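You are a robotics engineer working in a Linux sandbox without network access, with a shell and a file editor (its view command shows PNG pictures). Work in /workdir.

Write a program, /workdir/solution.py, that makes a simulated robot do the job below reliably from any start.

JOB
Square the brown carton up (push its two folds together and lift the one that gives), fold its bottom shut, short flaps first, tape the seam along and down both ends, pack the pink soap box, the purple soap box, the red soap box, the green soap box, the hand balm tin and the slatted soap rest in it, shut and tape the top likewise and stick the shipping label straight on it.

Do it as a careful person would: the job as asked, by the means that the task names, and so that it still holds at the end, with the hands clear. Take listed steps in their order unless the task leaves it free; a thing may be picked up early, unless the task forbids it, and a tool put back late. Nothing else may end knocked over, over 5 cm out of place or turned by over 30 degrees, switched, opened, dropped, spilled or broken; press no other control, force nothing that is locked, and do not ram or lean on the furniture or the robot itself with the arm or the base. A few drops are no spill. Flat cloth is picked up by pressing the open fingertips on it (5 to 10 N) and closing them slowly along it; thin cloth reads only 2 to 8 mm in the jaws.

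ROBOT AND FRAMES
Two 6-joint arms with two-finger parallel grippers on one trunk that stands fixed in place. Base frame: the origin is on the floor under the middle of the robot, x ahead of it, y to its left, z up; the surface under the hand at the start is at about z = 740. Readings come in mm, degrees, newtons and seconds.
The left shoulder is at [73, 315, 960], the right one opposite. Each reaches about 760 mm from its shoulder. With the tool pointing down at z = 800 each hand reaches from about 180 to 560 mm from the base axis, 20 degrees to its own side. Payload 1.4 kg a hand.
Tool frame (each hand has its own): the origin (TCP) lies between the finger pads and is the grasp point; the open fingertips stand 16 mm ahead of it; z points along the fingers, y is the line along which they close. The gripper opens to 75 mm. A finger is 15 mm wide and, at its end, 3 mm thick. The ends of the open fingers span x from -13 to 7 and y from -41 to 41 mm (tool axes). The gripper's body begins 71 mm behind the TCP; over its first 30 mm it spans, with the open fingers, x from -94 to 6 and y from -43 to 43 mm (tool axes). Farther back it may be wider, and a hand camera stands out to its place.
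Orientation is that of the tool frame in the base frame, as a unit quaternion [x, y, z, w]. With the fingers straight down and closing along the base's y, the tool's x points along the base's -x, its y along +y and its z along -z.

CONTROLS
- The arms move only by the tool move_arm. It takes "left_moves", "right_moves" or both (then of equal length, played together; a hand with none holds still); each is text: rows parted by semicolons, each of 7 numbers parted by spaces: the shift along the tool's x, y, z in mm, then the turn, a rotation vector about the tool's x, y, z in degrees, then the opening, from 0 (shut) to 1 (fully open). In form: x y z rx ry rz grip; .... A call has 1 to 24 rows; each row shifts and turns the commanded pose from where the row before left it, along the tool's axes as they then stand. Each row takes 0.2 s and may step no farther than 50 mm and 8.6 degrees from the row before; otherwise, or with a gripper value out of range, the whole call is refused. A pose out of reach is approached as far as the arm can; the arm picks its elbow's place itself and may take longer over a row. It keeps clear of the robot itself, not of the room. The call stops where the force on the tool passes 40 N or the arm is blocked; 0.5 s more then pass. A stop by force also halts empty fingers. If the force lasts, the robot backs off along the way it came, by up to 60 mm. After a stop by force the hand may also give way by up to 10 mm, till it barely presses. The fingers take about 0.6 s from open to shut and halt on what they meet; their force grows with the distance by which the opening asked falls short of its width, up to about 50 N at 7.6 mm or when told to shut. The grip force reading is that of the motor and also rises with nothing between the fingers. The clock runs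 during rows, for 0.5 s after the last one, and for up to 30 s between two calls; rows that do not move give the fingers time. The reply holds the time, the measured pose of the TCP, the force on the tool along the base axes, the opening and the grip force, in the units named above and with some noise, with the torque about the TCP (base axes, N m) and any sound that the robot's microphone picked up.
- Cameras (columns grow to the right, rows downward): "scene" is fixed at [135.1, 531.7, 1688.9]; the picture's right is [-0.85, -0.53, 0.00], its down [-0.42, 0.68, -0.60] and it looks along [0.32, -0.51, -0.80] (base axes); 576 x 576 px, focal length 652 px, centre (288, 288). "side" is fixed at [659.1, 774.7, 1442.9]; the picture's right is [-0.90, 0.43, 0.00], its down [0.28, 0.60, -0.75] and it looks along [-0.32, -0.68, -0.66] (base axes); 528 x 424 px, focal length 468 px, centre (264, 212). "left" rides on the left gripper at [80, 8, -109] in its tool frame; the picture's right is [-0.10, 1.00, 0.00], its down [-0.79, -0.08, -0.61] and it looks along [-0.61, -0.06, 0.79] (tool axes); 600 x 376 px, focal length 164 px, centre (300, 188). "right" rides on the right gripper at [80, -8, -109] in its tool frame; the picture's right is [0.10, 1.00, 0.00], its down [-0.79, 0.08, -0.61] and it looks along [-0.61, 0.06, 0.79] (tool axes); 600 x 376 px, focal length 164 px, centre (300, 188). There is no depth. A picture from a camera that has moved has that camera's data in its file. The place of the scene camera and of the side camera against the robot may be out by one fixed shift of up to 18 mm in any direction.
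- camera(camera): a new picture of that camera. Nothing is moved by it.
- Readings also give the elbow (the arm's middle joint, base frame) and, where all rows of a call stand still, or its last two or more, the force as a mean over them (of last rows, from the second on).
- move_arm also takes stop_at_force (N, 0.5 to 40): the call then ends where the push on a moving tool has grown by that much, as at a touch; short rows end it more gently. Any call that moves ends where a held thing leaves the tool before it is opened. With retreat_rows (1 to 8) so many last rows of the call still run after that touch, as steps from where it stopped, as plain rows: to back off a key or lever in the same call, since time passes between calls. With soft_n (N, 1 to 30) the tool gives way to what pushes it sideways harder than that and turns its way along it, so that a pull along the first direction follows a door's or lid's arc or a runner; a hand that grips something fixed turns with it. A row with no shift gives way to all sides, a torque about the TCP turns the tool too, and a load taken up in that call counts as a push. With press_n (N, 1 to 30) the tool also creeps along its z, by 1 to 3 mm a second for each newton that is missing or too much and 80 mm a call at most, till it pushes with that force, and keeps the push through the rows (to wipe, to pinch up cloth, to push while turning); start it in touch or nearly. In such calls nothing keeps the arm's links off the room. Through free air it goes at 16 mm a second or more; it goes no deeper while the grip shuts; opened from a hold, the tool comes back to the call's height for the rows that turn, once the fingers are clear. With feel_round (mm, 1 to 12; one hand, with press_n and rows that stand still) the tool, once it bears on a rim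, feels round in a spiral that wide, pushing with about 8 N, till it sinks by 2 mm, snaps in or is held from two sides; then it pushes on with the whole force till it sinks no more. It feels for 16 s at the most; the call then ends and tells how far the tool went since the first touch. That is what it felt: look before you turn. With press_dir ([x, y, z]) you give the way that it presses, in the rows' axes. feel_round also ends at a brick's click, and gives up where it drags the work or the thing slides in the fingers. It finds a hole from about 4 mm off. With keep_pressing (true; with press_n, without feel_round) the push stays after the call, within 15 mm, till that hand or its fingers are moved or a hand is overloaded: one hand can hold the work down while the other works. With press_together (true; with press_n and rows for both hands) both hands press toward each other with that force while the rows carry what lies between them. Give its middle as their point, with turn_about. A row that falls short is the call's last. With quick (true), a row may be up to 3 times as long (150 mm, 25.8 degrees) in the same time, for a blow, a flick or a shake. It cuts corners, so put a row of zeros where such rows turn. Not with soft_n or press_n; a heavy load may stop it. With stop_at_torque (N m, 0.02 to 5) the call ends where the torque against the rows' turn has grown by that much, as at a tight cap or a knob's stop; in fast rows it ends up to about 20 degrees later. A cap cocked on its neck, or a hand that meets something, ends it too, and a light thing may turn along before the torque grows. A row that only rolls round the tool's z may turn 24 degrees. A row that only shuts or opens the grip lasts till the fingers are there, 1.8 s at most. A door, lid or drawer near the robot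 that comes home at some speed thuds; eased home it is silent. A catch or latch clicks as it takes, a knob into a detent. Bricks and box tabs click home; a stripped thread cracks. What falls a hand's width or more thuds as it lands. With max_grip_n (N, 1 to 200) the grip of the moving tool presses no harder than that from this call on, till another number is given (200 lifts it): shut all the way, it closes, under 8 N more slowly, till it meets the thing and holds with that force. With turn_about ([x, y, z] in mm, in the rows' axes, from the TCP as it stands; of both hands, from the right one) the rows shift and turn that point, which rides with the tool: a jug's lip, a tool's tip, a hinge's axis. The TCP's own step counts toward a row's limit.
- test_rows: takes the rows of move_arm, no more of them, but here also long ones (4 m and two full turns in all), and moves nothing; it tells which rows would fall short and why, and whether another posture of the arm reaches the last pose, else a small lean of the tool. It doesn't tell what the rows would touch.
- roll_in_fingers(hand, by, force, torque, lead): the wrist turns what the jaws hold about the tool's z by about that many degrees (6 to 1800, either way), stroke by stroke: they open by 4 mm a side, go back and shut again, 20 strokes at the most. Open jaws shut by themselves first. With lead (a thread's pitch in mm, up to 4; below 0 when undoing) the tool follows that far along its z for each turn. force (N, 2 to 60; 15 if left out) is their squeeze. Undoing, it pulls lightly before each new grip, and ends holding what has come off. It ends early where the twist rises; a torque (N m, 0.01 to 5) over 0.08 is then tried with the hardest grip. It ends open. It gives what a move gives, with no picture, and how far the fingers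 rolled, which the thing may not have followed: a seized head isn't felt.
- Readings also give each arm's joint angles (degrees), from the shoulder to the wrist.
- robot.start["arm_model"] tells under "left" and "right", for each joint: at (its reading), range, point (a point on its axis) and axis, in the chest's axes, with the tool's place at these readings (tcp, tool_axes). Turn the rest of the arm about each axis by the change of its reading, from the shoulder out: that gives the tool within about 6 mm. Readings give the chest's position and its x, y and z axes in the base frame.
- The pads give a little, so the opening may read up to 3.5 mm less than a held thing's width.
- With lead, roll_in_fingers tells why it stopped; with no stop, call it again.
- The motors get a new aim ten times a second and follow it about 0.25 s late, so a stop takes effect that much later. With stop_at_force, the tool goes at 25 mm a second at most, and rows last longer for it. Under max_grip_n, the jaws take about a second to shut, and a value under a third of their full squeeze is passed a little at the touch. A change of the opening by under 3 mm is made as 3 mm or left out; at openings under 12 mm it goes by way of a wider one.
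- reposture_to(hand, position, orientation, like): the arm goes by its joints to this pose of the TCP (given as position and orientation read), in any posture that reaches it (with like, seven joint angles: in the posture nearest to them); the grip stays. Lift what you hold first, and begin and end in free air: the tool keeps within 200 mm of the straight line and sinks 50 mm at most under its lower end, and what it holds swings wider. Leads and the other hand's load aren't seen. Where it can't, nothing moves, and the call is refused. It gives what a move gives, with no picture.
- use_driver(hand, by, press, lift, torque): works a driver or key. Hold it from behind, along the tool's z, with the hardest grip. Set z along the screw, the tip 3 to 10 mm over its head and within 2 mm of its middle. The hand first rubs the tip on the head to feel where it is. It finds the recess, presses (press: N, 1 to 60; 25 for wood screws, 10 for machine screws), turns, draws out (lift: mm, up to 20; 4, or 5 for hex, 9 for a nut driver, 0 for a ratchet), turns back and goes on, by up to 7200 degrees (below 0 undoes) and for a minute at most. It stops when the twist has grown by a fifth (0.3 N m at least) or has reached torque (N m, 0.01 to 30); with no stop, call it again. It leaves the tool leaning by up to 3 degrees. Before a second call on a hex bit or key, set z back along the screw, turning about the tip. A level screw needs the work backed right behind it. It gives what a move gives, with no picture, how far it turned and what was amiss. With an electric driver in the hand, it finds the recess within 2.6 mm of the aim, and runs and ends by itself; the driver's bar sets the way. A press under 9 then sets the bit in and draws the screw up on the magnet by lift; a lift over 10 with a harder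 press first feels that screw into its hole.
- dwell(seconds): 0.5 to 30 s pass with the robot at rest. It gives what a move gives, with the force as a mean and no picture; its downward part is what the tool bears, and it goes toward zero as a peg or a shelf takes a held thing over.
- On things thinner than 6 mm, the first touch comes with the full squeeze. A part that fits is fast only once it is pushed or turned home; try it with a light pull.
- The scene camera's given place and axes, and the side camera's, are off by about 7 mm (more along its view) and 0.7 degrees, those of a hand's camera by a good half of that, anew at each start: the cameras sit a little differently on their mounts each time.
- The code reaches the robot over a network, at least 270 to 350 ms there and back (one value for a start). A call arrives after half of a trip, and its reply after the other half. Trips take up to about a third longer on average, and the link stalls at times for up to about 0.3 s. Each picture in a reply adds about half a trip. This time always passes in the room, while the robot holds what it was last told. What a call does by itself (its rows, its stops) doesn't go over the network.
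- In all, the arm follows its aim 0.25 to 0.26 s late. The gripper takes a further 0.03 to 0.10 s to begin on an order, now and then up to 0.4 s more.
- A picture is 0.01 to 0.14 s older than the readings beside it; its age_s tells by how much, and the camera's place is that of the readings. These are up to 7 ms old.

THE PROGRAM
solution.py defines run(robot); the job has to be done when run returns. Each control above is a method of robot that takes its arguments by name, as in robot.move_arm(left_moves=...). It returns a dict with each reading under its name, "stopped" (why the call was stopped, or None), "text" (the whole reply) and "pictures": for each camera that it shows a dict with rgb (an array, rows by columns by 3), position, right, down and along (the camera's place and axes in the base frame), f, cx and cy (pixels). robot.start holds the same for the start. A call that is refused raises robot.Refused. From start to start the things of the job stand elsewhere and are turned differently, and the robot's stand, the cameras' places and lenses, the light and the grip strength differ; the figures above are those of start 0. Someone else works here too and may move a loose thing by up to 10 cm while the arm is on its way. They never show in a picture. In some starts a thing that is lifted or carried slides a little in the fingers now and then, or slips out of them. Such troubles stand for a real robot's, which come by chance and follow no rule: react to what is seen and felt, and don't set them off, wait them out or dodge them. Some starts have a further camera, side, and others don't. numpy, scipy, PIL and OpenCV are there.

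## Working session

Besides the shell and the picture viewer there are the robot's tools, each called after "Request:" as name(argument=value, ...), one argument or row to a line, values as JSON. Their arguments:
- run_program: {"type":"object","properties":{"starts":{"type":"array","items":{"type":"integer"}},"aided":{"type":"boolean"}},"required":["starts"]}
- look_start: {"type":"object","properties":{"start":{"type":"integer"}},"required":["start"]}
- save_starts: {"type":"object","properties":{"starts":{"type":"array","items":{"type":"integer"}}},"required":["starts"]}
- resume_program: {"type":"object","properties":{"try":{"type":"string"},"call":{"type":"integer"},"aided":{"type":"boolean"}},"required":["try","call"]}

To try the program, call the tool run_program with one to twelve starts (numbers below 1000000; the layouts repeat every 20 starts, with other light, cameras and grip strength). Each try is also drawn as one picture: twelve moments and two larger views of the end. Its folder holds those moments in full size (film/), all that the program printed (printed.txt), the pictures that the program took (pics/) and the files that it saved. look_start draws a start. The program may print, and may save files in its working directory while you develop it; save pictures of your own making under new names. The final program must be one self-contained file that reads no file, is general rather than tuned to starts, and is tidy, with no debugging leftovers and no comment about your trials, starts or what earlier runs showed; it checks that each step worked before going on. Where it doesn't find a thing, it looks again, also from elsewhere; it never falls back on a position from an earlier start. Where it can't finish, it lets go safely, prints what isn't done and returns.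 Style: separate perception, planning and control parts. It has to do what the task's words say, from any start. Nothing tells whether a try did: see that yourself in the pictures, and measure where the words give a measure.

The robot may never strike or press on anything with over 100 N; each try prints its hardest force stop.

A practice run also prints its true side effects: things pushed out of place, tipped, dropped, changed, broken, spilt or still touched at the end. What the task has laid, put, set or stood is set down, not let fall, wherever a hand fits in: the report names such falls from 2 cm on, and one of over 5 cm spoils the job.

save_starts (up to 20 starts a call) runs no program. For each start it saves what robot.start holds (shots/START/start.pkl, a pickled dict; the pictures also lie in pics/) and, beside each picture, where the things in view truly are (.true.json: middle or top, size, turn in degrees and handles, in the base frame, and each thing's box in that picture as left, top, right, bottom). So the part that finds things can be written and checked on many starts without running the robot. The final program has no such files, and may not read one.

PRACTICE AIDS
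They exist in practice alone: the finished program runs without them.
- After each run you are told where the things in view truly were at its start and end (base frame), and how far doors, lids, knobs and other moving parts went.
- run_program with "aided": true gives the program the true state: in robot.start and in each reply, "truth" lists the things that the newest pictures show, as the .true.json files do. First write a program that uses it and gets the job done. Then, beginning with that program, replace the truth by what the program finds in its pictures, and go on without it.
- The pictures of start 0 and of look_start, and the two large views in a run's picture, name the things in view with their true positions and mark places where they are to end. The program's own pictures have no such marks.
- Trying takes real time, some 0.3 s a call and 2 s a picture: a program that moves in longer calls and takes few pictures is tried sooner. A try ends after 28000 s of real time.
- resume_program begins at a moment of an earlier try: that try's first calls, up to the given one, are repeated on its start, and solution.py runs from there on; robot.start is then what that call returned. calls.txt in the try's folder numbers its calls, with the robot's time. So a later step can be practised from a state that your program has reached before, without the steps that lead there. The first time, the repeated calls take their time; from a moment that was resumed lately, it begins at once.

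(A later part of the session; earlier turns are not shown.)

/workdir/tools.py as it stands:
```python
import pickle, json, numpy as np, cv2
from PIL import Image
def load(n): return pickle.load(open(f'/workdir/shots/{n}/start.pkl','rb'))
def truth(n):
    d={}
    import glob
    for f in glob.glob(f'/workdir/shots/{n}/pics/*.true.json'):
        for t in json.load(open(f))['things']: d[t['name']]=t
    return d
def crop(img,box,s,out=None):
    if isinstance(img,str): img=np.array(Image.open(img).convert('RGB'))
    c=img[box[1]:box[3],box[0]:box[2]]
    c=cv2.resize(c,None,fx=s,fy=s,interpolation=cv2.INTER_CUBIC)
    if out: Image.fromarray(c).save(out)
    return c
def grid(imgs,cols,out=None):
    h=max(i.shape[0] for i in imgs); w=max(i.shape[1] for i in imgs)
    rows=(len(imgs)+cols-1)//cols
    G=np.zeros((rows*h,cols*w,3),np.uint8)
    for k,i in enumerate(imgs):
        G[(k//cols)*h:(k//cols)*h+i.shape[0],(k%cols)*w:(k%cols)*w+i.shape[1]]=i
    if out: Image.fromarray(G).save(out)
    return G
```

View /workdir/tmp/a.png

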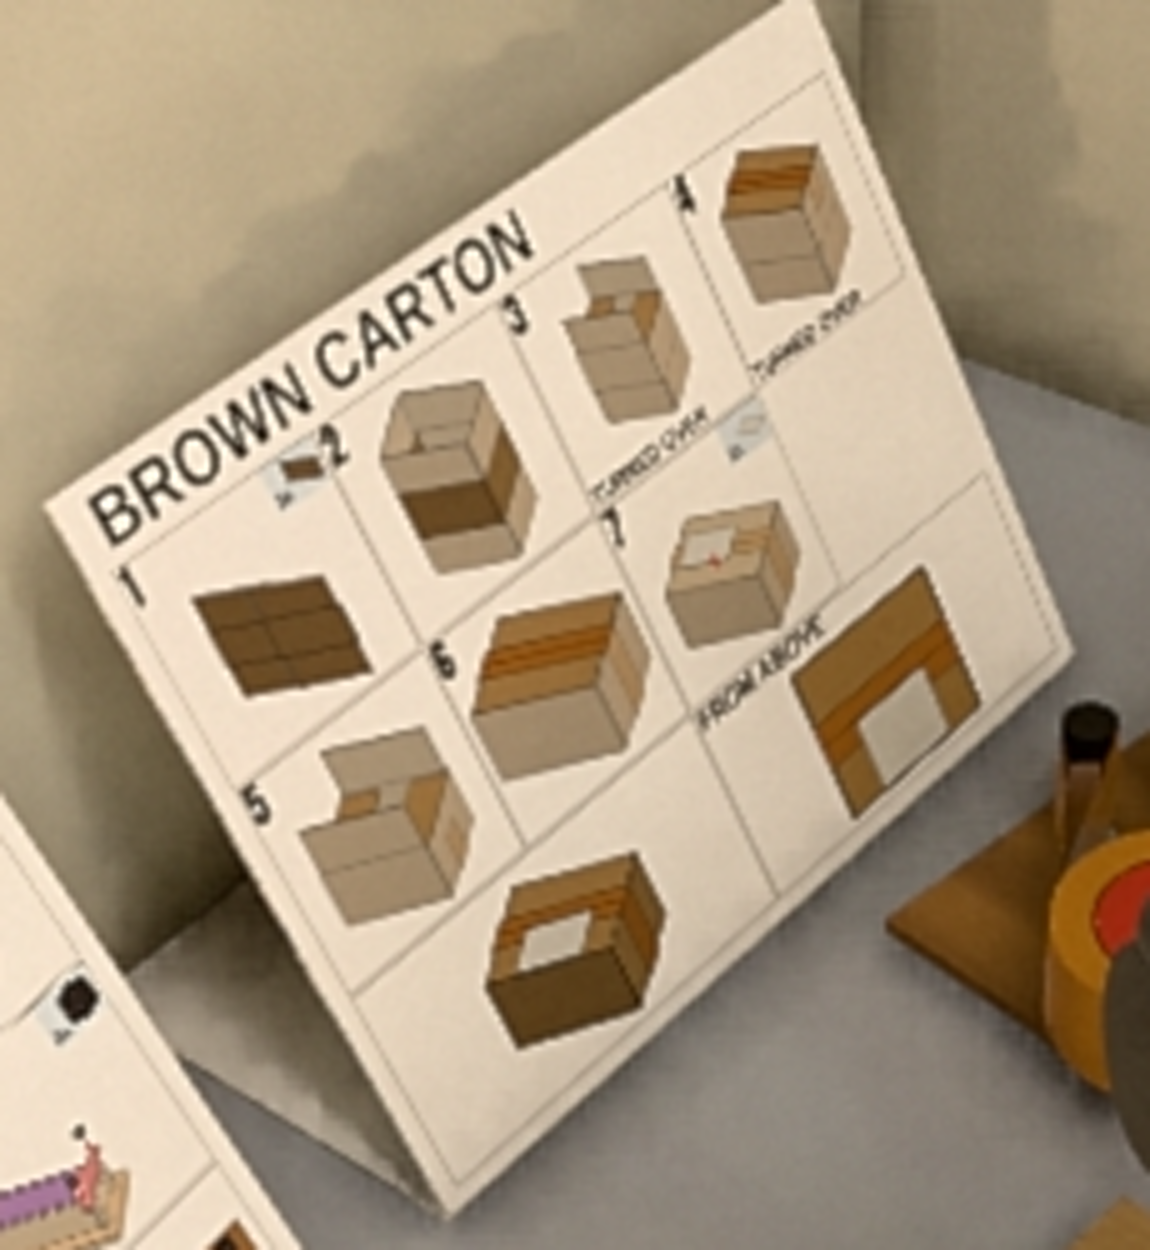

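View /workdir/tmp/g0.png

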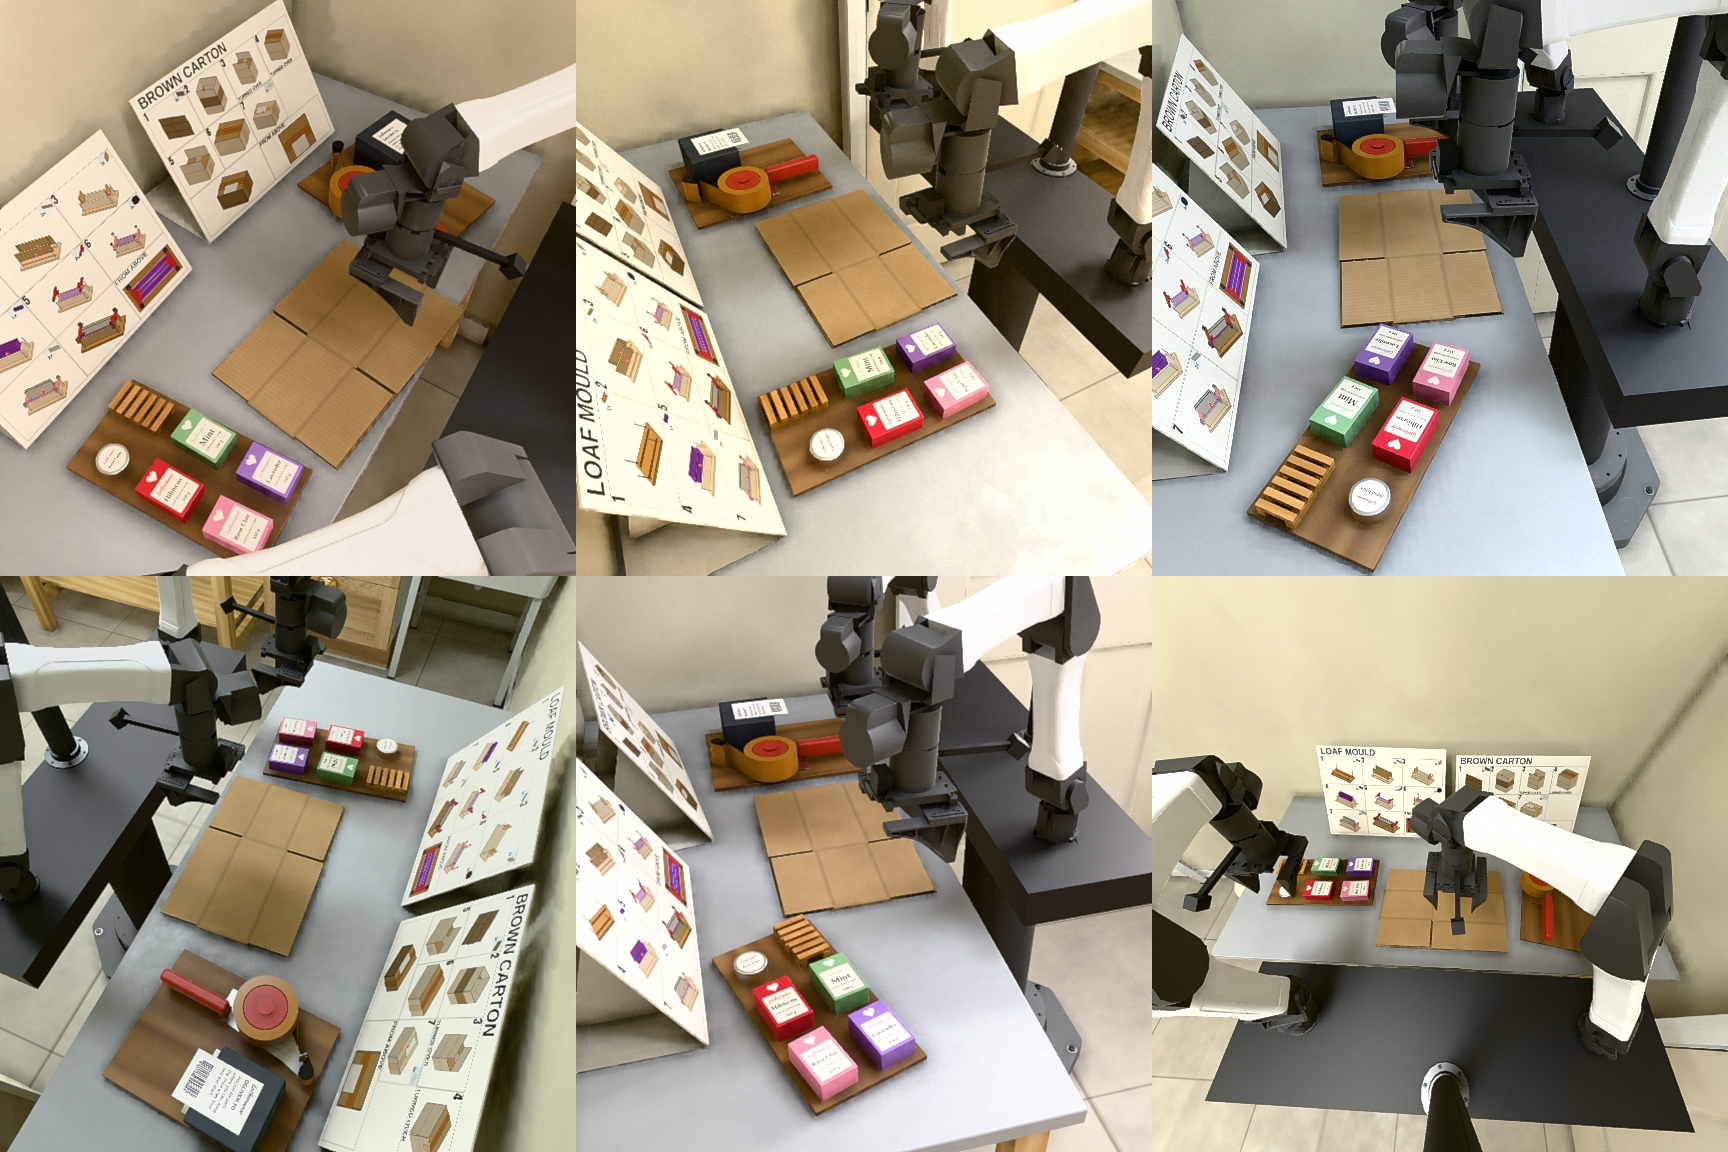

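View /workdir/tmp/g1.png

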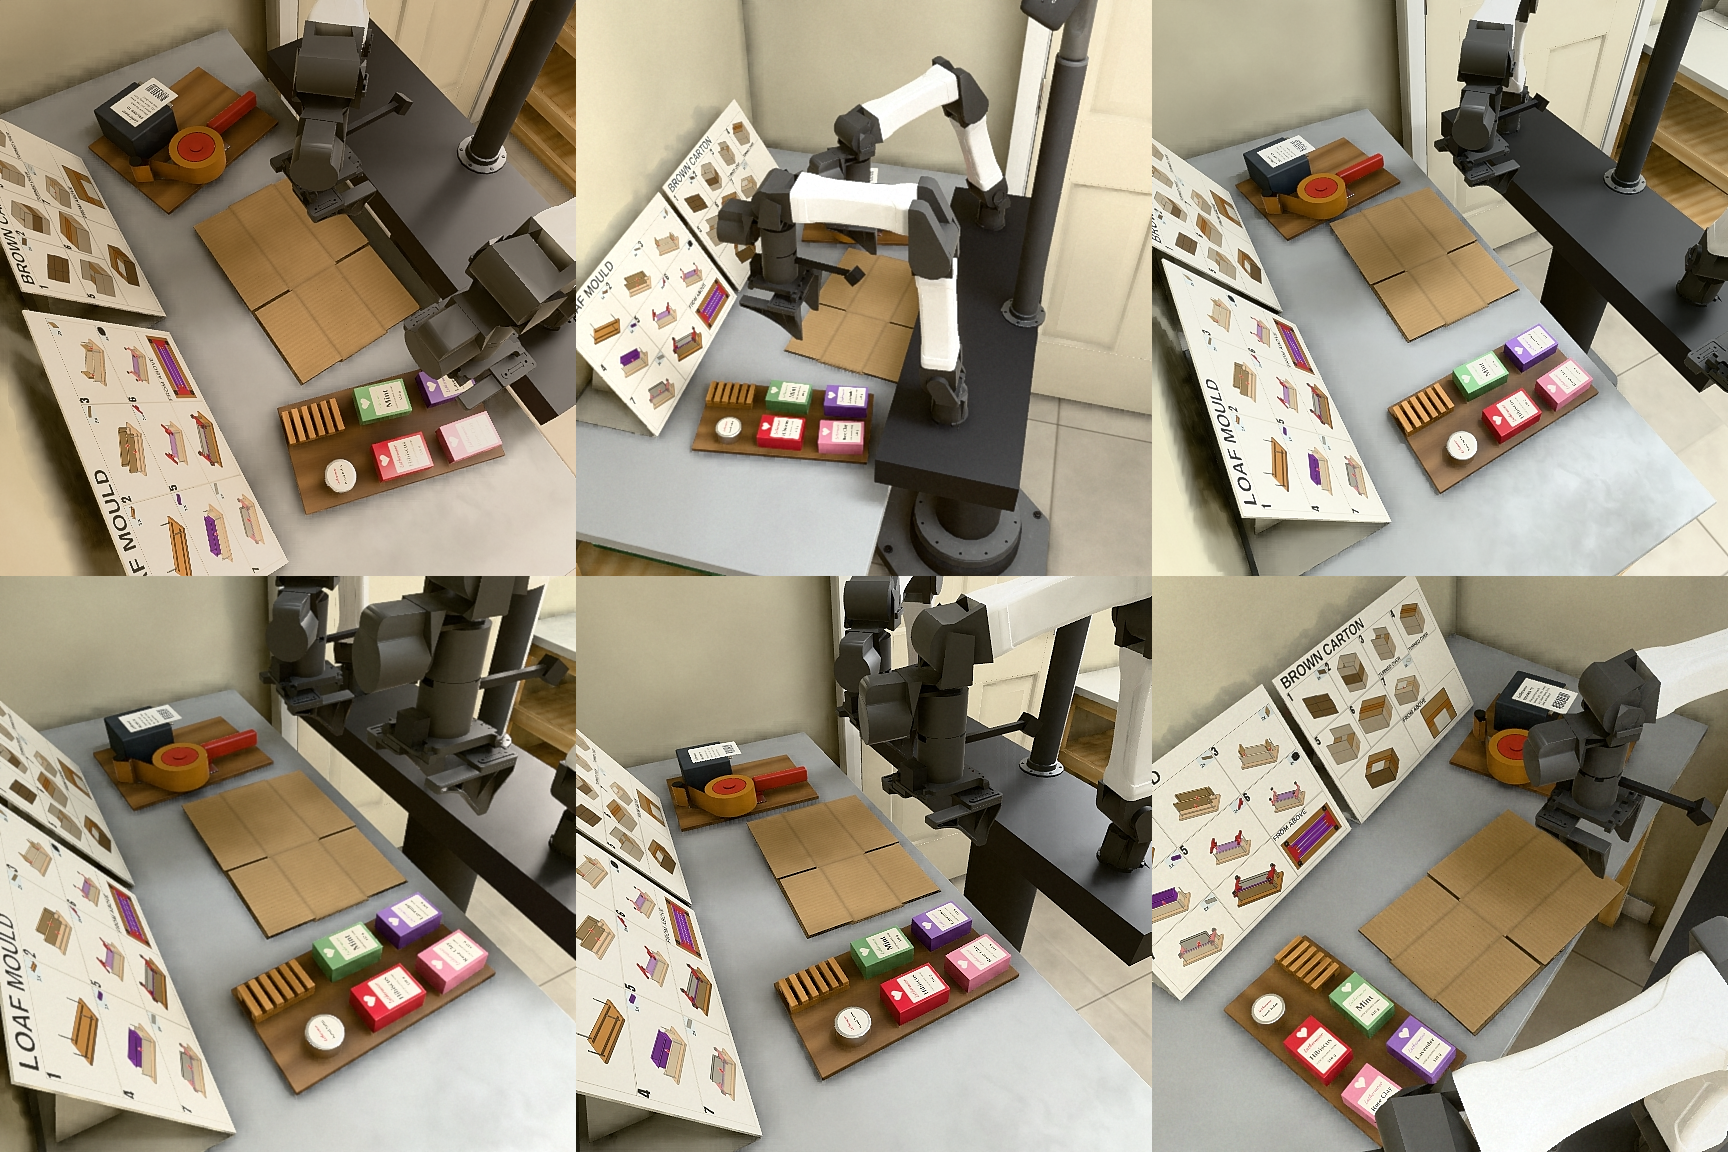

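View /workdir/tmp/g2.png

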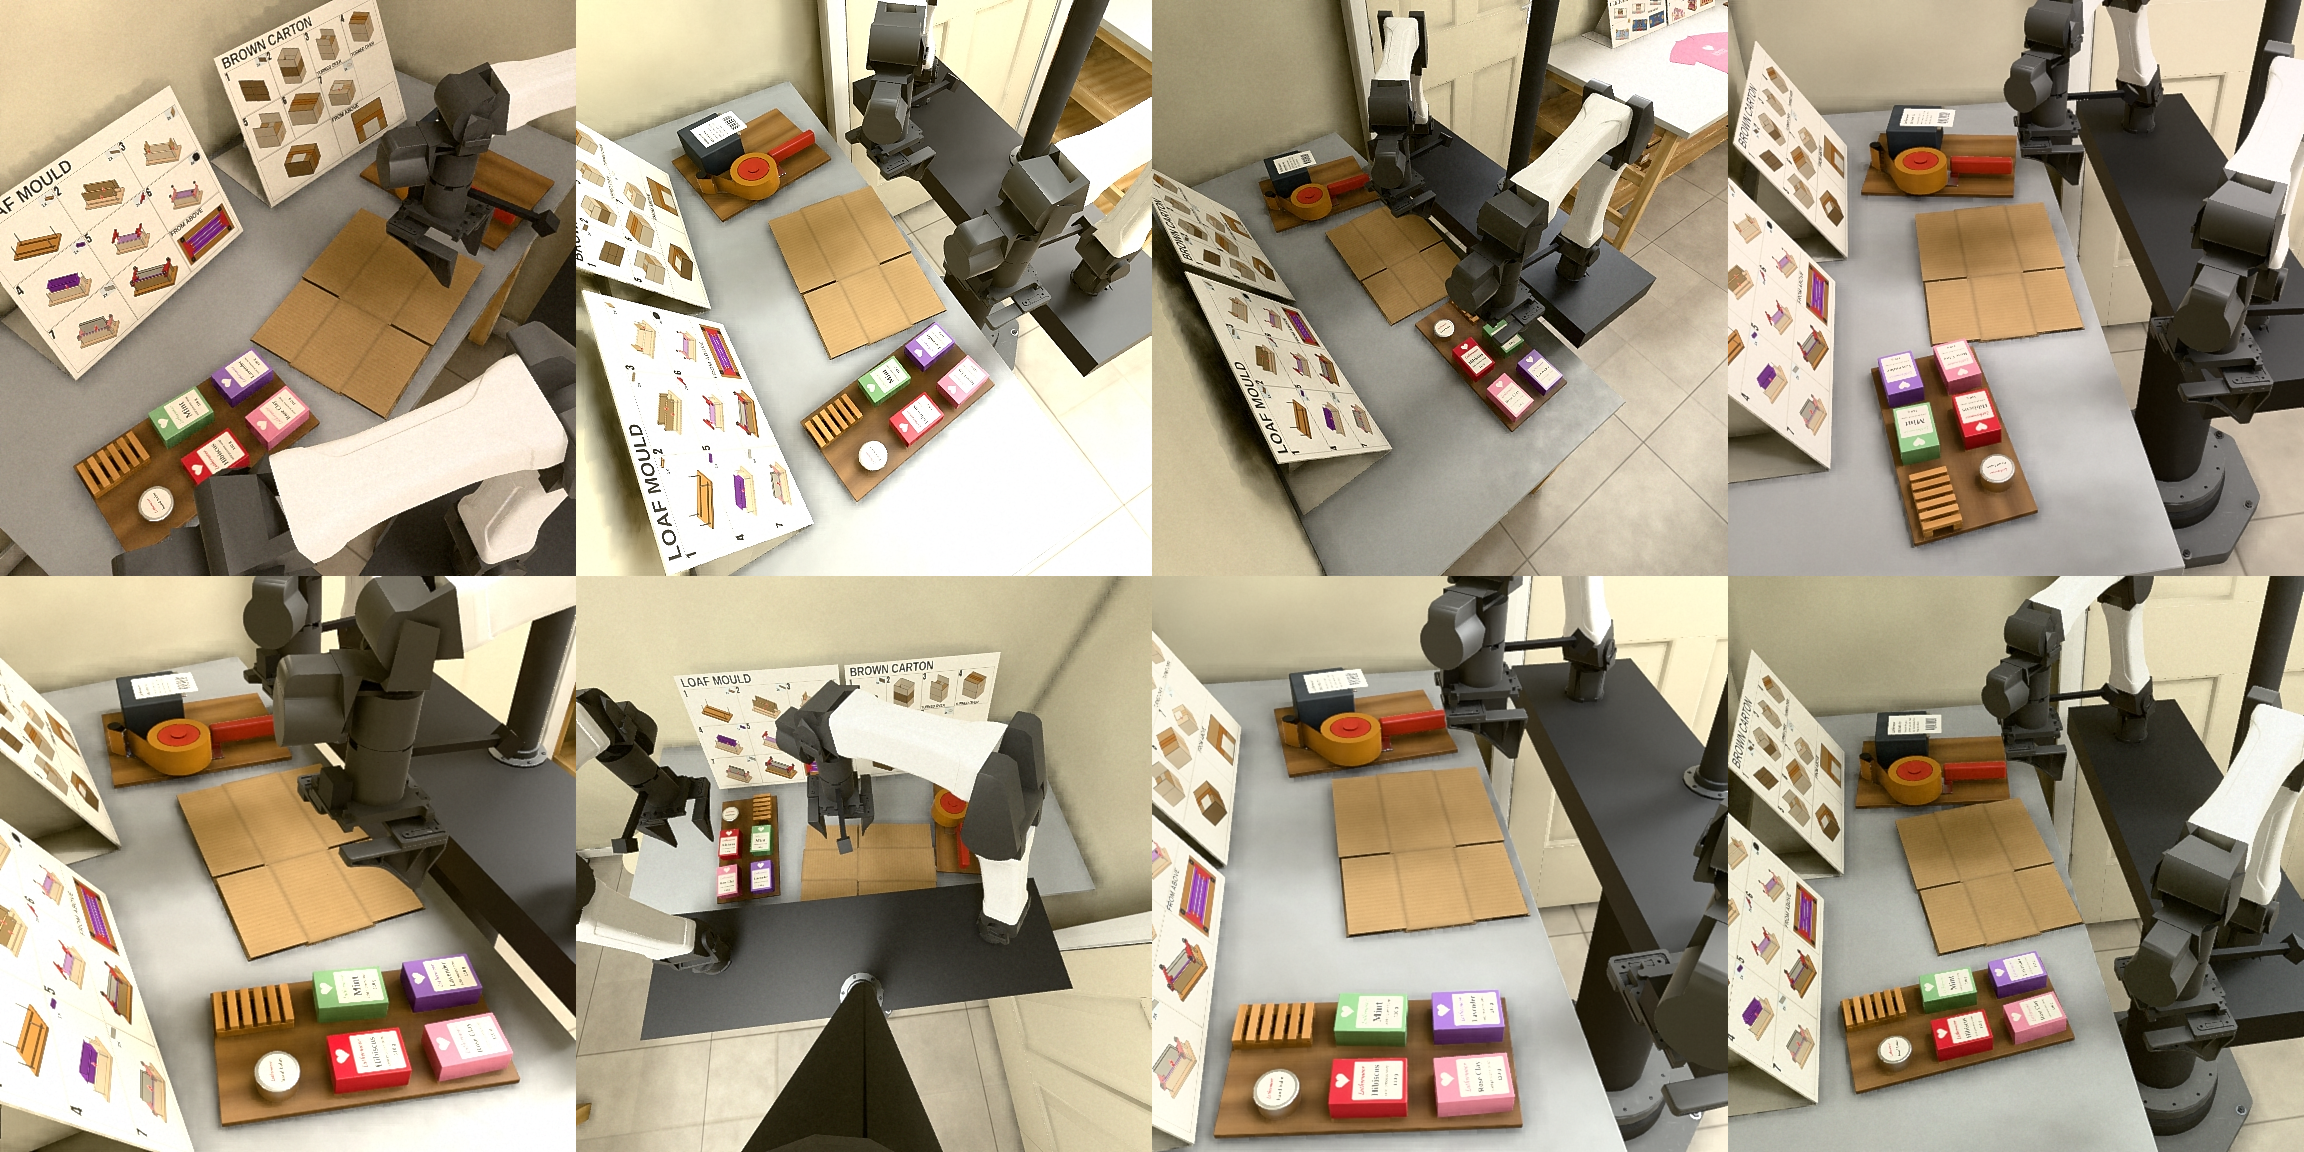

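```bash
cd /workdir; python3 -c "
from tools import *
allt={}
for n in range(20):
    for k,v in truth(n).items(): allt.setdefault(k,(n,v))
for k,v in allt.items(): print(v)
for n in range(20):
    s=load(n); p=s['pictures']['side']; print(n,p['position'],p['along'],p['f'],p['rgb'].shape, s['pictures']['scene']['rgb'].shape, s['pictures']['left']['f'],s['pictures']['right']['f'])
s=load(3)
crop(s['pictures']['scene']['rgb'],(90,360,360,576),5,'tmp/a.png')
"
```

```text
(0, {'name': 'brown carton', 'centre': [391.0, 51.0, 742.0], 'size': [220.0, 101.0, 4.0], 'yaw': -97.0, 'tilt': 0, 'foot_top_z': [740.0, 743.0], 'box': [117, 190, 196, 217]})
(0, {'name': 'pink soap box', 'centre': [347.0, 330.0, 766.0], 'size': [54.0, 82.0, 31.0], 'yaw': -83.0, 'tilt': 0, 'foot_top_z': [751.0, 782.0], 'box': [212, 168, 244, 198]})
(0, {'name': 'brown carton inside', 'top': [347.0, 57.0, 823.0], 'size': [208.0, 148.0], 'yaw': -97.0})
(0, {'name': 'purple soap box', 'centre': [353.0, 240.0, 766.0], 'size': [54.0, 82.0, 31.0], 'yaw': -85.0, 'tilt': 0, 'foot_top_z': [751.0, 782.0], 'box': [177, 175, 222, 210]})
(0, {'name': 'red soap box', 'centre': [459.0, 338.0, 766.0], 'size': [54.0, 82.0, 31.0], 'yaw': -87.0, 'tilt': 0, 'foot_top_z': [751.0, 782.0], 'box': [256, 203, 267, 232]})
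(0, {'name': 'green soap box', 'centre': [466.0, 249.0, 766.0], 'size': [54.0, 82.0, 31.0], 'yaw': -89.0, 'tilt': 0, 'foot_top_z': [751.0, 782.0]})
(0, {'name': 'hand balm tin', 'centre': [559.0, 348.0, 763.0], 'size': [49.0, 49.0, 24.0], 'yaw': -86.0, 'tilt': 0, 'foot_top_z': [751.0, 775.0], 'box': [257, 230, 274, 246]})
(0, {'name': 'slatted soap rest', 'centre': [582.0, 257.0, 760.0], 'size': [90.0, 52.0, 19.0], 'yaw': 4.0, 'tilt': 0, 'foot_top_z': [751.0, 770.0]})
(0, {'name': 'shipping label', 'centre': [484.0, -468.0, 826.0], 'size': [76.0, 114.0, 0.0], 'yaw': -102.0, 'tilt': 0, 'foot_top_z': [825.0, 827.0], 'box': [0, 251, 33, 268]})
(0, {'name': 'brown carton back bottom flap', 'centre': [280.0, -96.0, 751.0], 'handles': [[244.0, -127.0, 751.0]], 'moves': 'turns', 'axis': [-0.13, -0.99, 0.0], 'pivot': [321.0, -101.0, 751.0], 'now': 0.0, 'shut_open': [90.0, 0.0], 'box': [5, 166, 117, 193]})
(0, {'name': 'brown carton front bottom flap', 'centre': [301.0, 63.0, 742.0], 'handles': [[273.0, 102.0, 742.0]], 'moves': 'turns', 'axis': [0.13, 0.99, 0.0], 'pivot': [341.0, 58.0, 742.0], 'now': 0.0, 'shut_open': [90.0, 0.0], 'box': [74, 163, 179, 191]})
(0, {'name': 'brown carton left bottom flap', 'centre': [308.0, 92.0, 748.0], 'handles': [[273.0, 71.0, 749.0]], 'moves': 'turns', 'axis': [-0.13, -0.99, 0.03], 'pivot': [349.0, 87.0, 748.0], 'now': 0.0, 'shut_open': [90.0, 0.0], 'box': [97, 166, 179, 194]})
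(0, {'name': 'brown carton back wall', 'centre': [371.0, -107.0, 751.0], 'moves': 'turns', 'axis': [-0.99, 0.13, 0.0], 'pivot': [357.0, -216.0, 749.0], 'now': 178.0, 'shut_open': [90.0, 0.0], 'box': [38, 192, 143, 219]})
(0, {'name': 'brown carton left wall', 'centre': [395.0, 81.0, 748.0], 'moves': 'turns', 'axis': [-0.99, 0.13, 0.0], 'pivot': [385.0, 2.0, 749.0], 'now': 2.0, 'shut_open': [90.0, 0.0], 'box': [120, 192, 195, 218]})
(0, {'name': 'brown carton back top flap', 'centre': [462.0, -119.0, 751.0], 'handles': [[494.0, -123.0, 751.0]], 'moves': 'turns', 'axis': [0.13, 0.99, 0.0], 'pivot': [421.0, -114.0, 751.0], 'now': 0.0, 'shut_open': [90.0, 0.0], 'box': [74, 219, 157, 235]})
(0, {'name': 'brown carton front top flap', 'centre': [482.0, 40.0, 742.0], 'handles': [[514.0, 36.0, 742.0]], 'moves': 'turns', 'axis': [-0.13, -0.99, 0.0], 'pivot': [441.0, 45.0, 742.0], 'now': 0.0, 'shut_open': [90.0, 0.0]})
(1, {'name': 'order board', 'centre': [503.0, 275.0, 745.0], 'size': [170.0, 330.0, 11.0], 'yaw': -91.0, 'tilt': 0, 'foot_top_z': [740.0, 751.0], 'box': [280, 118, 369, 234]})
(1, {'name': 'brown carton left top flap', 'centre': [481.0, 69.0, 748.0], 'handles': [[514.0, 71.0, 748.0]], 'moves': 'turns', 'axis': [-0.05, 1.0, -0.03], 'pivot': [441.0, 67.0, 748.0], 'now': 0.0, 'shut_open': [90.0, 0.0], 'box': [204, 173, 275, 207]})
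(3, {'name': 'brown carton right wall', 'centre': [395.0, -130.0, 745.0], 'moves': 'turns', 'axis': [-1.0, -0.03, 0.0], 'pivot': [392.0, -50.0, 743.0], 'now': 2.0, 'shut_open': [90.0, 0.0]})
(11, {'name': 'brown carton right bottom flap', 'centre': [325.0, -48.0, 745.0], 'handles': [[298.0, -17.0, 744.0]], 'moves': 'turns', 'axis': [0.2, 0.98, -0.03], 'pivot': [365.0, -56.0, 745.0], 'now': -0.0, 'shut_open': [90.0, 0.0], 'box': [42, 180, 104, 185]})
0 [ 659.1  774.7 1442.9] [-0.3206 -0.6809 -0.6585] 467.7 (424, 528, 3) (576, 576, 3) 164.0 164.0
1 [ 200.3   14.5 1817.9] [ 0.2439  0.006  -0.9698] 425.1 (424, 528, 3) (576, 576, 3) 164.0 164.0
2 [ -99.9  301.  2145. ] [ 0.3858 -0.1847 -0.9039] 582.5 (424, 528, 3) (576, 576, 3) 164.0 164.0
3 [-449.7 1473.3 2207.8] [ 0.4155 -0.6693 -0.6159] 582.5 (424, 528, 3) (576, 576, 3) 164.0 164.0
4 [ -26.3 -111.4 2175.8] [ 0.353   0.1218 -0.9277] 582.5 (424, 528, 3) (576, 576, 3) 164.0 164.0
5 [ 714.2 1151.7 1585.9] [-0.281  -0.7362 -0.6157] 582.5 (424, 528, 3) (576, 576, 3) 164.0 164.0
6 [  36.1  159.3 1772.7] [ 0.3071 -0.0728 -0.9489] 386.6 (424, 528, 3) (576, 576, 3) 164.0 164.0
7 [  34.8  -28.6 1818.2] [ 0.3537 -0.0337 -0.9348] 506.1 (424, 528, 3) (576, 576, 3) 164.0 164.0
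8 [ 260.9 -278.4 1856.7] [ 0.1923  0.2288 -0.9543] 423.8 (424, 528, 3) (576, 576, 3) 164.0 164.0
9 [  50.1   71.7 1775.4] [ 0.2994 -0.1099 -0.9478] 410.9 (424, 528, 3) (576, 576, 3) 164.0 164.0
10 [-127.7 1101.4 1970.4] [ 0.3328 -0.6644 -0.6692] 582.5 (424, 528, 3) (576, 576, 3) 164.0 164.0
11 [ 814.5 1103.4 1618.2] [-0.2842 -0.7382 -0.6118] 582.5 (424, 528, 3) (576, 576, 3) 164.0 164.0
12 [ 715.6  920.4 1847.6] [-0.2057 -0.5975 -0.775 ] 556.3 (424, 528, 3) (576, 576, 3) 164.0 164.0
13 [ -72.3 1086.  2054.1] [ 0.3284 -0.6273 -0.7061] 582.5 (424, 528, 3) (576, 576, 3) 164.0 164.0
14 [-106.1  308.2 2137.5] [ 0.2907 -0.2156 -0.9322] 482.9 (424, 528, 3) (576, 576, 3) 164.0 164.0
15 [-722.5 1517.8 2165.2] [ 0.5366 -0.6282 -0.5635] 582.5 (424, 528, 3) (576, 576, 3) 164.0 164.0
16 [ -27.   108.6 1813.7] [ 0.3542 -0.0634 -0.933 ] 434.8 (424, 528, 3) (576, 576, 3) 164.0 164.0
17 [ 585.1 -566.4 1645.6] [-0.222   0.5081 -0.8322] 397.0 (424, 528, 3) (576, 576, 3) 164.0 164.0
18 [   8.8  511.9 1643.2] [ 0.4198 -0.4078 -0.8109] 404.0 (424, 528, 3) (576, 576, 3) 164.0 164.0
19 [ 113.5  170.9 1830. ] [ 0.3199 -0.141  -0.9369] 461.3 (424, 528, 3) (576, 576, 3) 164.0 164.0
```

View /workdir/tmp/a.png

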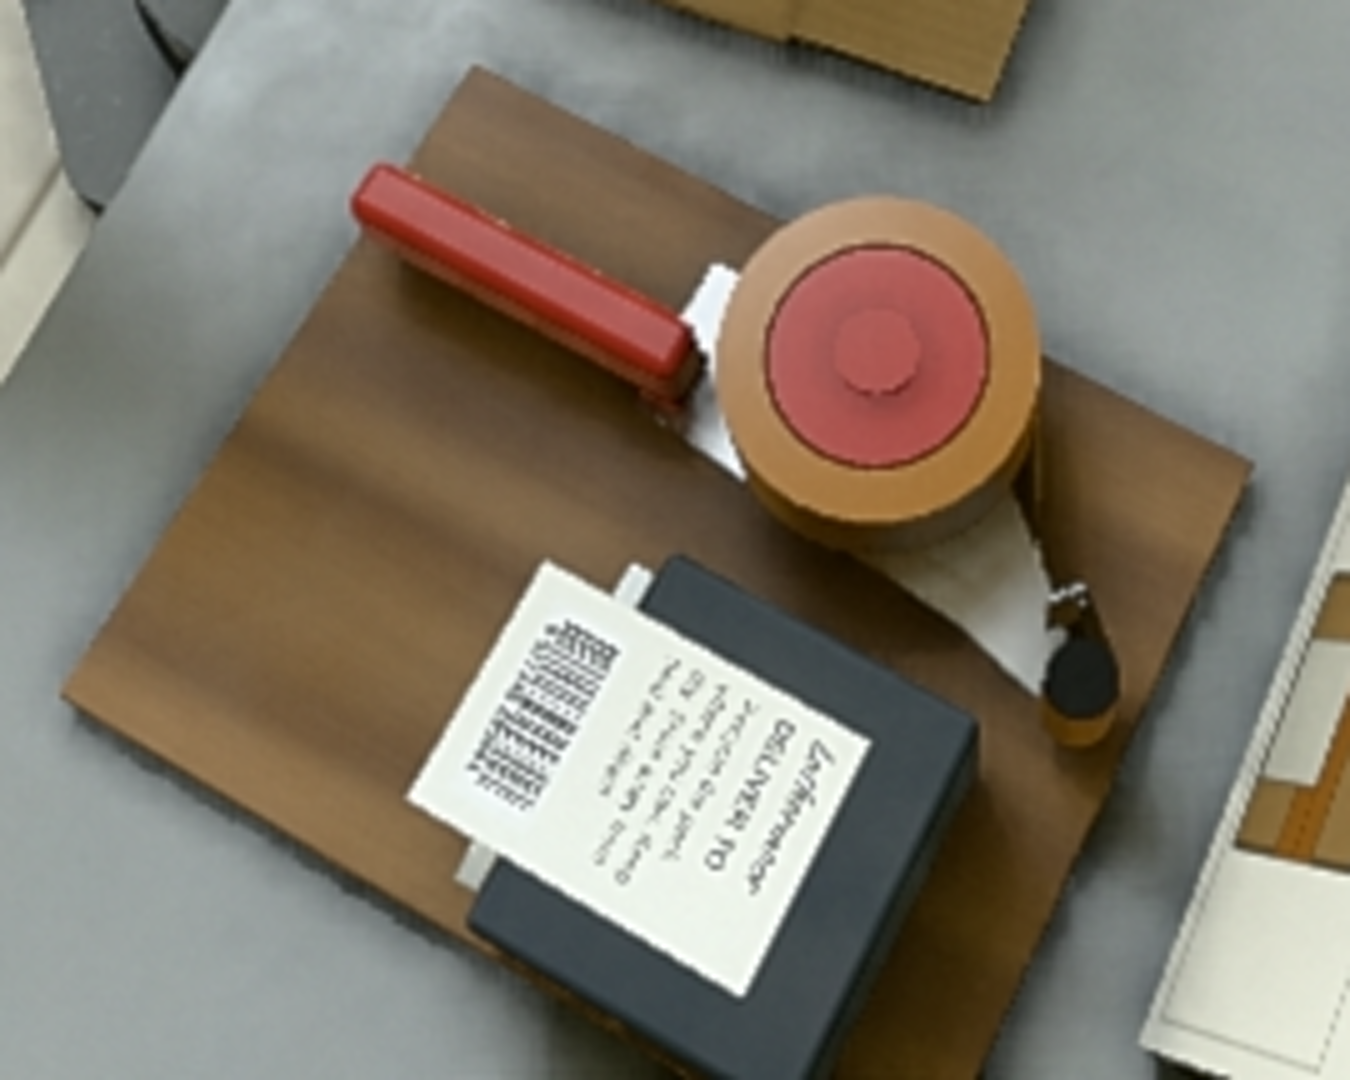

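Request:
look_start(
  start=3,
)

```text
time_s: 0.0
left_position: [303.6, 254.3, 967.4]
left_orientation: [0.001, 1.0, 0.003, 0.002]
left_ft_force: [-0.8, -0.3, -0.5]
left_torque: [-0.01, -0.03, -0.01]
left_gripper_width: 75.0
left_gripper_force: 0.1
left_joint angles: [9.3, 4.1, 0.0, 103.2, 72.6, 90.4, 9.2]
left_elbow: [97.8, 294.2, 1223.2]
right_position: [269.4, -46.3, 967.7]
right_orientation: [-0.001, 1.0, 0.003, 0.0]
right_ft_force: [-0.6, 0.3, -0.1]
right_torque: [0.01, 0.02, 0.0]
right_gripper_width: 75.0
right_gripper_force: 0.1
right_joint angles: [44.9, 18.8, 0.0, 85.3, 75.6, 89.7, 44.9]
right_elbow: [135.1, -226.0, 1209.9]
chest position: [0.0, -0.0, 960.0]
chest axes: [[1.0, 0.0, 0.0], [0.0, 1.0, 0.0], [0.0, 0.0, 1.0]]
pictures: runs/002_start3/pics/000_scene.png, runs/002_start3/pics/000_right.png, runs/002_start3/pics/000_left.png, runs/002_start3/pics/000_side.png
```

```bash
cd /workdir; cat > kin.py <<'EOF'
import numpy as np
from scipy.spatial.transform import Rotation as Rot
class Kin:
    def __init__(s, model, chest=(0,0,960)):
        idx=[0,1,3,4,5,6]
        s.at=np.array(model['at'])[idx]; s.rng=np.array(model['range'])[idx]
        s.pt=np.array(model['point'])[idx]+chest; s.ax=np.array(model['axis'])[idx]
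        s.ax/=np.linalg.norm(s.ax,axis=1)[:,None]
        s.tcp=np.array(model['tcp'])+chest; s.R=np.array(model['tool_axes']).T
        u,_,v=np.linalg.svd(s.R); s.R=u@v
    def fk(s,q,full=False):
        R=np.eye(3); t=np.zeros(3); P=[];A=[]
        for i in range(6):
            p=R@s.pt[i]+t; a=R@s.ax[i]; P.append(p);A.append(a)
            Q=Rot.from_rotvec(a*np.radians(q[i]-s.at[i])).as_matrix()
            R=Q@R; t=Q@(t-p)+p
        if full: return R@s.tcp+t,R@s.R,np.array(P),np.array(A)
        return R@s.tcp+t,R@s.R
    def ik(s,p,R,q0=None,it=60):
        q=np.array(s.at if q0 is None else q0,float)
        for k in range(it):
            pp,RR,P,A=s.fk(q,True)
            e=np.r_[p-pp,200*Rot.from_matrix(R@RR.T).as_rotvec()]
            if np.linalg.norm(e)<0.05: break
            J=np.r_[np.cross(A,pp-P).T,200*A.T]
            dq=np.degrees(np.linalg.solve(J.T@J+20*np.eye(6),J.T@e))
            m=np.abs(dq).max()
            if m>20: dq*=20/m
            q=np.clip(q+dq,s.rng[:,0],s.rng[:,1])
        return q,np.linalg.norm(e)
EOF
python3 -c "
from tools import *; from kin import *
np.set_printoptions(precision=1,suppress=True)
s=load(0)
for side in ['left','right']:
    K=Kin(s['arm_model'][side])
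    p,R,P,A=K.fk([0,0,90,0,90,0],True); print(p,R,P,A,sep='\n')
    for n in (1,2,7):
        t=load(n); q=np.array(t[side+'_joint angles'])[[0,1,3,4,5,6]]; print(K.fk(q)[0],t[side+'_position'])
"
```

```text
[ 565.3  299.9 1240. ]
[[ 0.  0.  1.]
 [-0.  1. -0.]
 [-1. -0.  0.]]
[[  60.   300.   919.1]
 [  80.   300.   960. ]
 [  80.   300.  1224. ]
 [ 325.   300.  1284. ]
 [ 399.   300.  1323.5]
 [ 434.3  300.  1284. ]]
[[ 0.  0. -1.]
 [ 0.  1.  0.]
 [ 0.  1. -0.]
 [ 0.  1. -0.]
 [ 0. -0.  1.]
 [-1.  0. -0.]]
[322.9 227.2 967.7] [322.7, 227.0, 967.4]
[ 275.   282.4 1003.7] [275.3, 282.3, 1004.0]
[ 316.5  302.3 1028.8] [316.9, 302.4, 1029.0]
[ 565.4 -300.1 1240. ]
[[-0.  0.  1.]
 [-0.  1. -0.]
 [-1. -0. -0.]]
[[  60.  -300.   919.1]
 [  80.  -300.   960. ]
 [  80.1 -300.  1224. ]
 [ 325.  -300.  1284. ]
 [ 399.1 -300.1 1323.5]
 [ 434.3 -300.  1284. ]]
[[ 0.  0.  1.]
 [ 0.  1.  0.]
 [ 0.  1. -0.]
 [ 0.  1. -0.]
 [-0.  0. -1.]
 [ 1. -0. -0.]]
[ 269.3  -42.6 1000.4] [269.4, -42.8, 1000.4]
[271.9 -23.2 967.6] [271.8, -23.2, 967.9]
[272.1 -30.9 967.6] [271.5, -30.8, 967.8]
```

View /workdir/runs/002_start3/pics/000_scene.png

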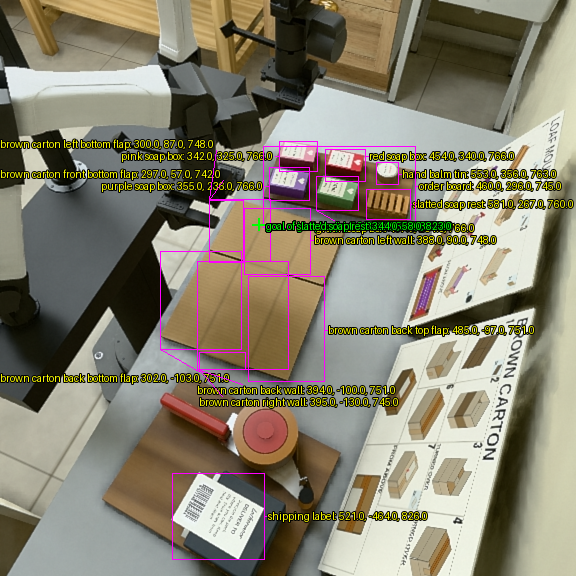

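```bash
cd /workdir; cat > dev.py <<'EOF'
import numpy as np, pickle, time
from scipy.spatial.transform import Rotation as Rot, Slerp
np.set_printoptions(precision=1,suppress=True,linewidth=200)
def unit(v): v=np.array(v,float); return v/np.linalg.norm(v)
def rot(axis,deg): return Rot.from_rotvec(unit(axis)*np.radians(deg)).as_matrix()
def frame(z,y=None,x=None):
    z=unit(z)
    if y is not None:
        y=unit(np.array(y,float)-z*np.dot(y,z)); x=np.cross(y,z)
    else:
        x=unit(np.array(x,float)-z*np.dot(x,z)); y=np.cross(z,x)
    return np.c_[x,y,z]
DOWN=frame([0,0,-1],[0,1,0])
X,Y,Z=np.eye(3)
class Bot:
    def __init__(s,robot):
        s.r=robot; s.last=robot.start; s.cmd={}; s.grip={}; s.n=0
        for h in('left','right'):
            s.cmd[h]=s.pose(h); s.grip[h]=min(1,s.last[h+'_gripper_width']/75)
    def pose(s,h): return np.array(s.last[h+'_position'],float),Rot.from_quat(s.last[h+'_orientation']).as_matrix()
    def force(s,h): return np.array(s.last[h+'_ft_force'])
    def show(s,tag=''):
        for h in('left','right'):
            p,R=s.pose(h); pc,Rc=s.cmd[h]
            print(f"  [{s.n}] {tag} {h[0]} t={s.last['time_s']} p={p} err={p-pc} rerr={np.degrees(Rot.from_matrix(R@Rc.T).as_rotvec())} F={s.force(h)} w={s.last[h+'_gripper_width']} q={np.array(s.last[h+'_joint angles'])[[0,1,3,4,5,6]]}", s.last['stopped'] or '')
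    def path(s,left=None,right=None,step=40,astep=8,verbose=True,**kw):
        """left/right: lists of (p,R,grip) waypoints of equal length"""
        W={h:w for h,w in(('left',left),('right',right)) if w}
        n=len(next(iter(W.values())))
        cur={h:(s.cmd[h][0],s.cmd[h][1],s.grip[h]) for h in W}
        seq={h:[] for h in W}
        for i in range(n):
            k=1; tg={}
            for h in W:
                w=list(W[h][i])+[None]*3
                p=cur[h][0] if w[0] is None else np.array(w[0],float); R=cur[h][1] if w[1] is None else w[1]; g=cur[h][2] if w[2] is None else w[2]
                tg[h]=(p,R,g)
                k=max(k,int(np.ceil(np.linalg.norm(p-cur[h][0])/step-1e-6)),int(np.ceil(np.degrees(Rot.from_matrix(cur[h][1].T@R).magnitude())/astep-1e-6)))
            for h in W:
                p0,R0,g0=cur[h]; p,R,g=tg[h]; rv=Rot.from_matrix(R0.T@R).as_rotvec()
                for j in range(1,k+1): seq[h].append((p0+(p-p0)*j/k,R0@Rot.from_rotvec(rv*j/k).as_matrix(),g))
                cur[h]=tg[h]
        N=len(next(iter(seq.values())))
        for a in range(0,N,24):
            args={}
            for h in W:
                p0,R0=s.cmd[h]; rows=[]
                for p,R,g in seq[h][a:a+24]:
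                    d=R0.T@(p-p0); rv=np.degrees(Rot.from_matrix(R0.T@R).as_rotvec())
                    rows.append(' '.join(f'{v:.3f}' for v in (*d,*rv,g))); p0,R0=p,R
                args[h+'_moves']=';'.join(rows); s.cmd[h]=(p0,R0); s.grip[h]=g
            s.last=s.r.move_arm(**args,**kw); s.n+=1
            if verbose: s.show()
            if s.last['stopped']:
                for h in W: s.cmd[h]=s.pose(h)
                return False
        return True
    def go(s,h,p=None,R=None,g=None,**kw): return s.path(**{h:[(p,R,g)]},**kw)
    def look(s,c,name=None):
        r=s.r.camera(camera=c); s.n+=1
        pic=r['pictures'][c]
        if name: pickle.dump(r,open(name+'.pkl','wb'))
        return pic
    def dwell(s,t): s.last=s.r.dwell(seconds=t); s.n+=1; s.show('dwell')
EOF
cat > exp.py <<'EOF'
def run(robot):
    import os
    print(os.getcwd(), os.listdir('.'))
    b=Bot(robot)
    t=time.time()
    b.go('right',[330,-330,960],DOWN)
    print(b.last['text'], b.last.keys(), b.last['pictures'].keys())
    b.go('right'); b.go('right'); b.go('right')
    print('real',time.time()-t)
    b.look('right','a1')
    print('real',time.time()-t)
    b.go('right',[430,-330,900],rot(Y,20)@DOWN)
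    b.look('right','a2')
    b.go('right',[560,-330,880],rot(Y,20)@DOWN)
    b.look('right','a3')
    b.go('right',[480,-200,900],rot(Z,-80)@DOWN)
    b.go('right',[500,-250,800],rot(Z,-80)@DOWN)
    b.look('right','a4')
    b.go('right',[560,-250,800],rot(Z,-60)@DOWN)
    b.look('right','a5')
    b.go('right',[500,-250,950],rot(Z,-30)@DOWN)
    b.go('right',[480,-250,950],rot(Y,-35)@DOWN)
    r=robot.camera(camera='right'); print(r['text'], r.keys())
    b.look('scene','a7')
    print('real',time.time()-t)
EOF
cat dev.py exp.py > solution.py
```

```text
(no output)
```

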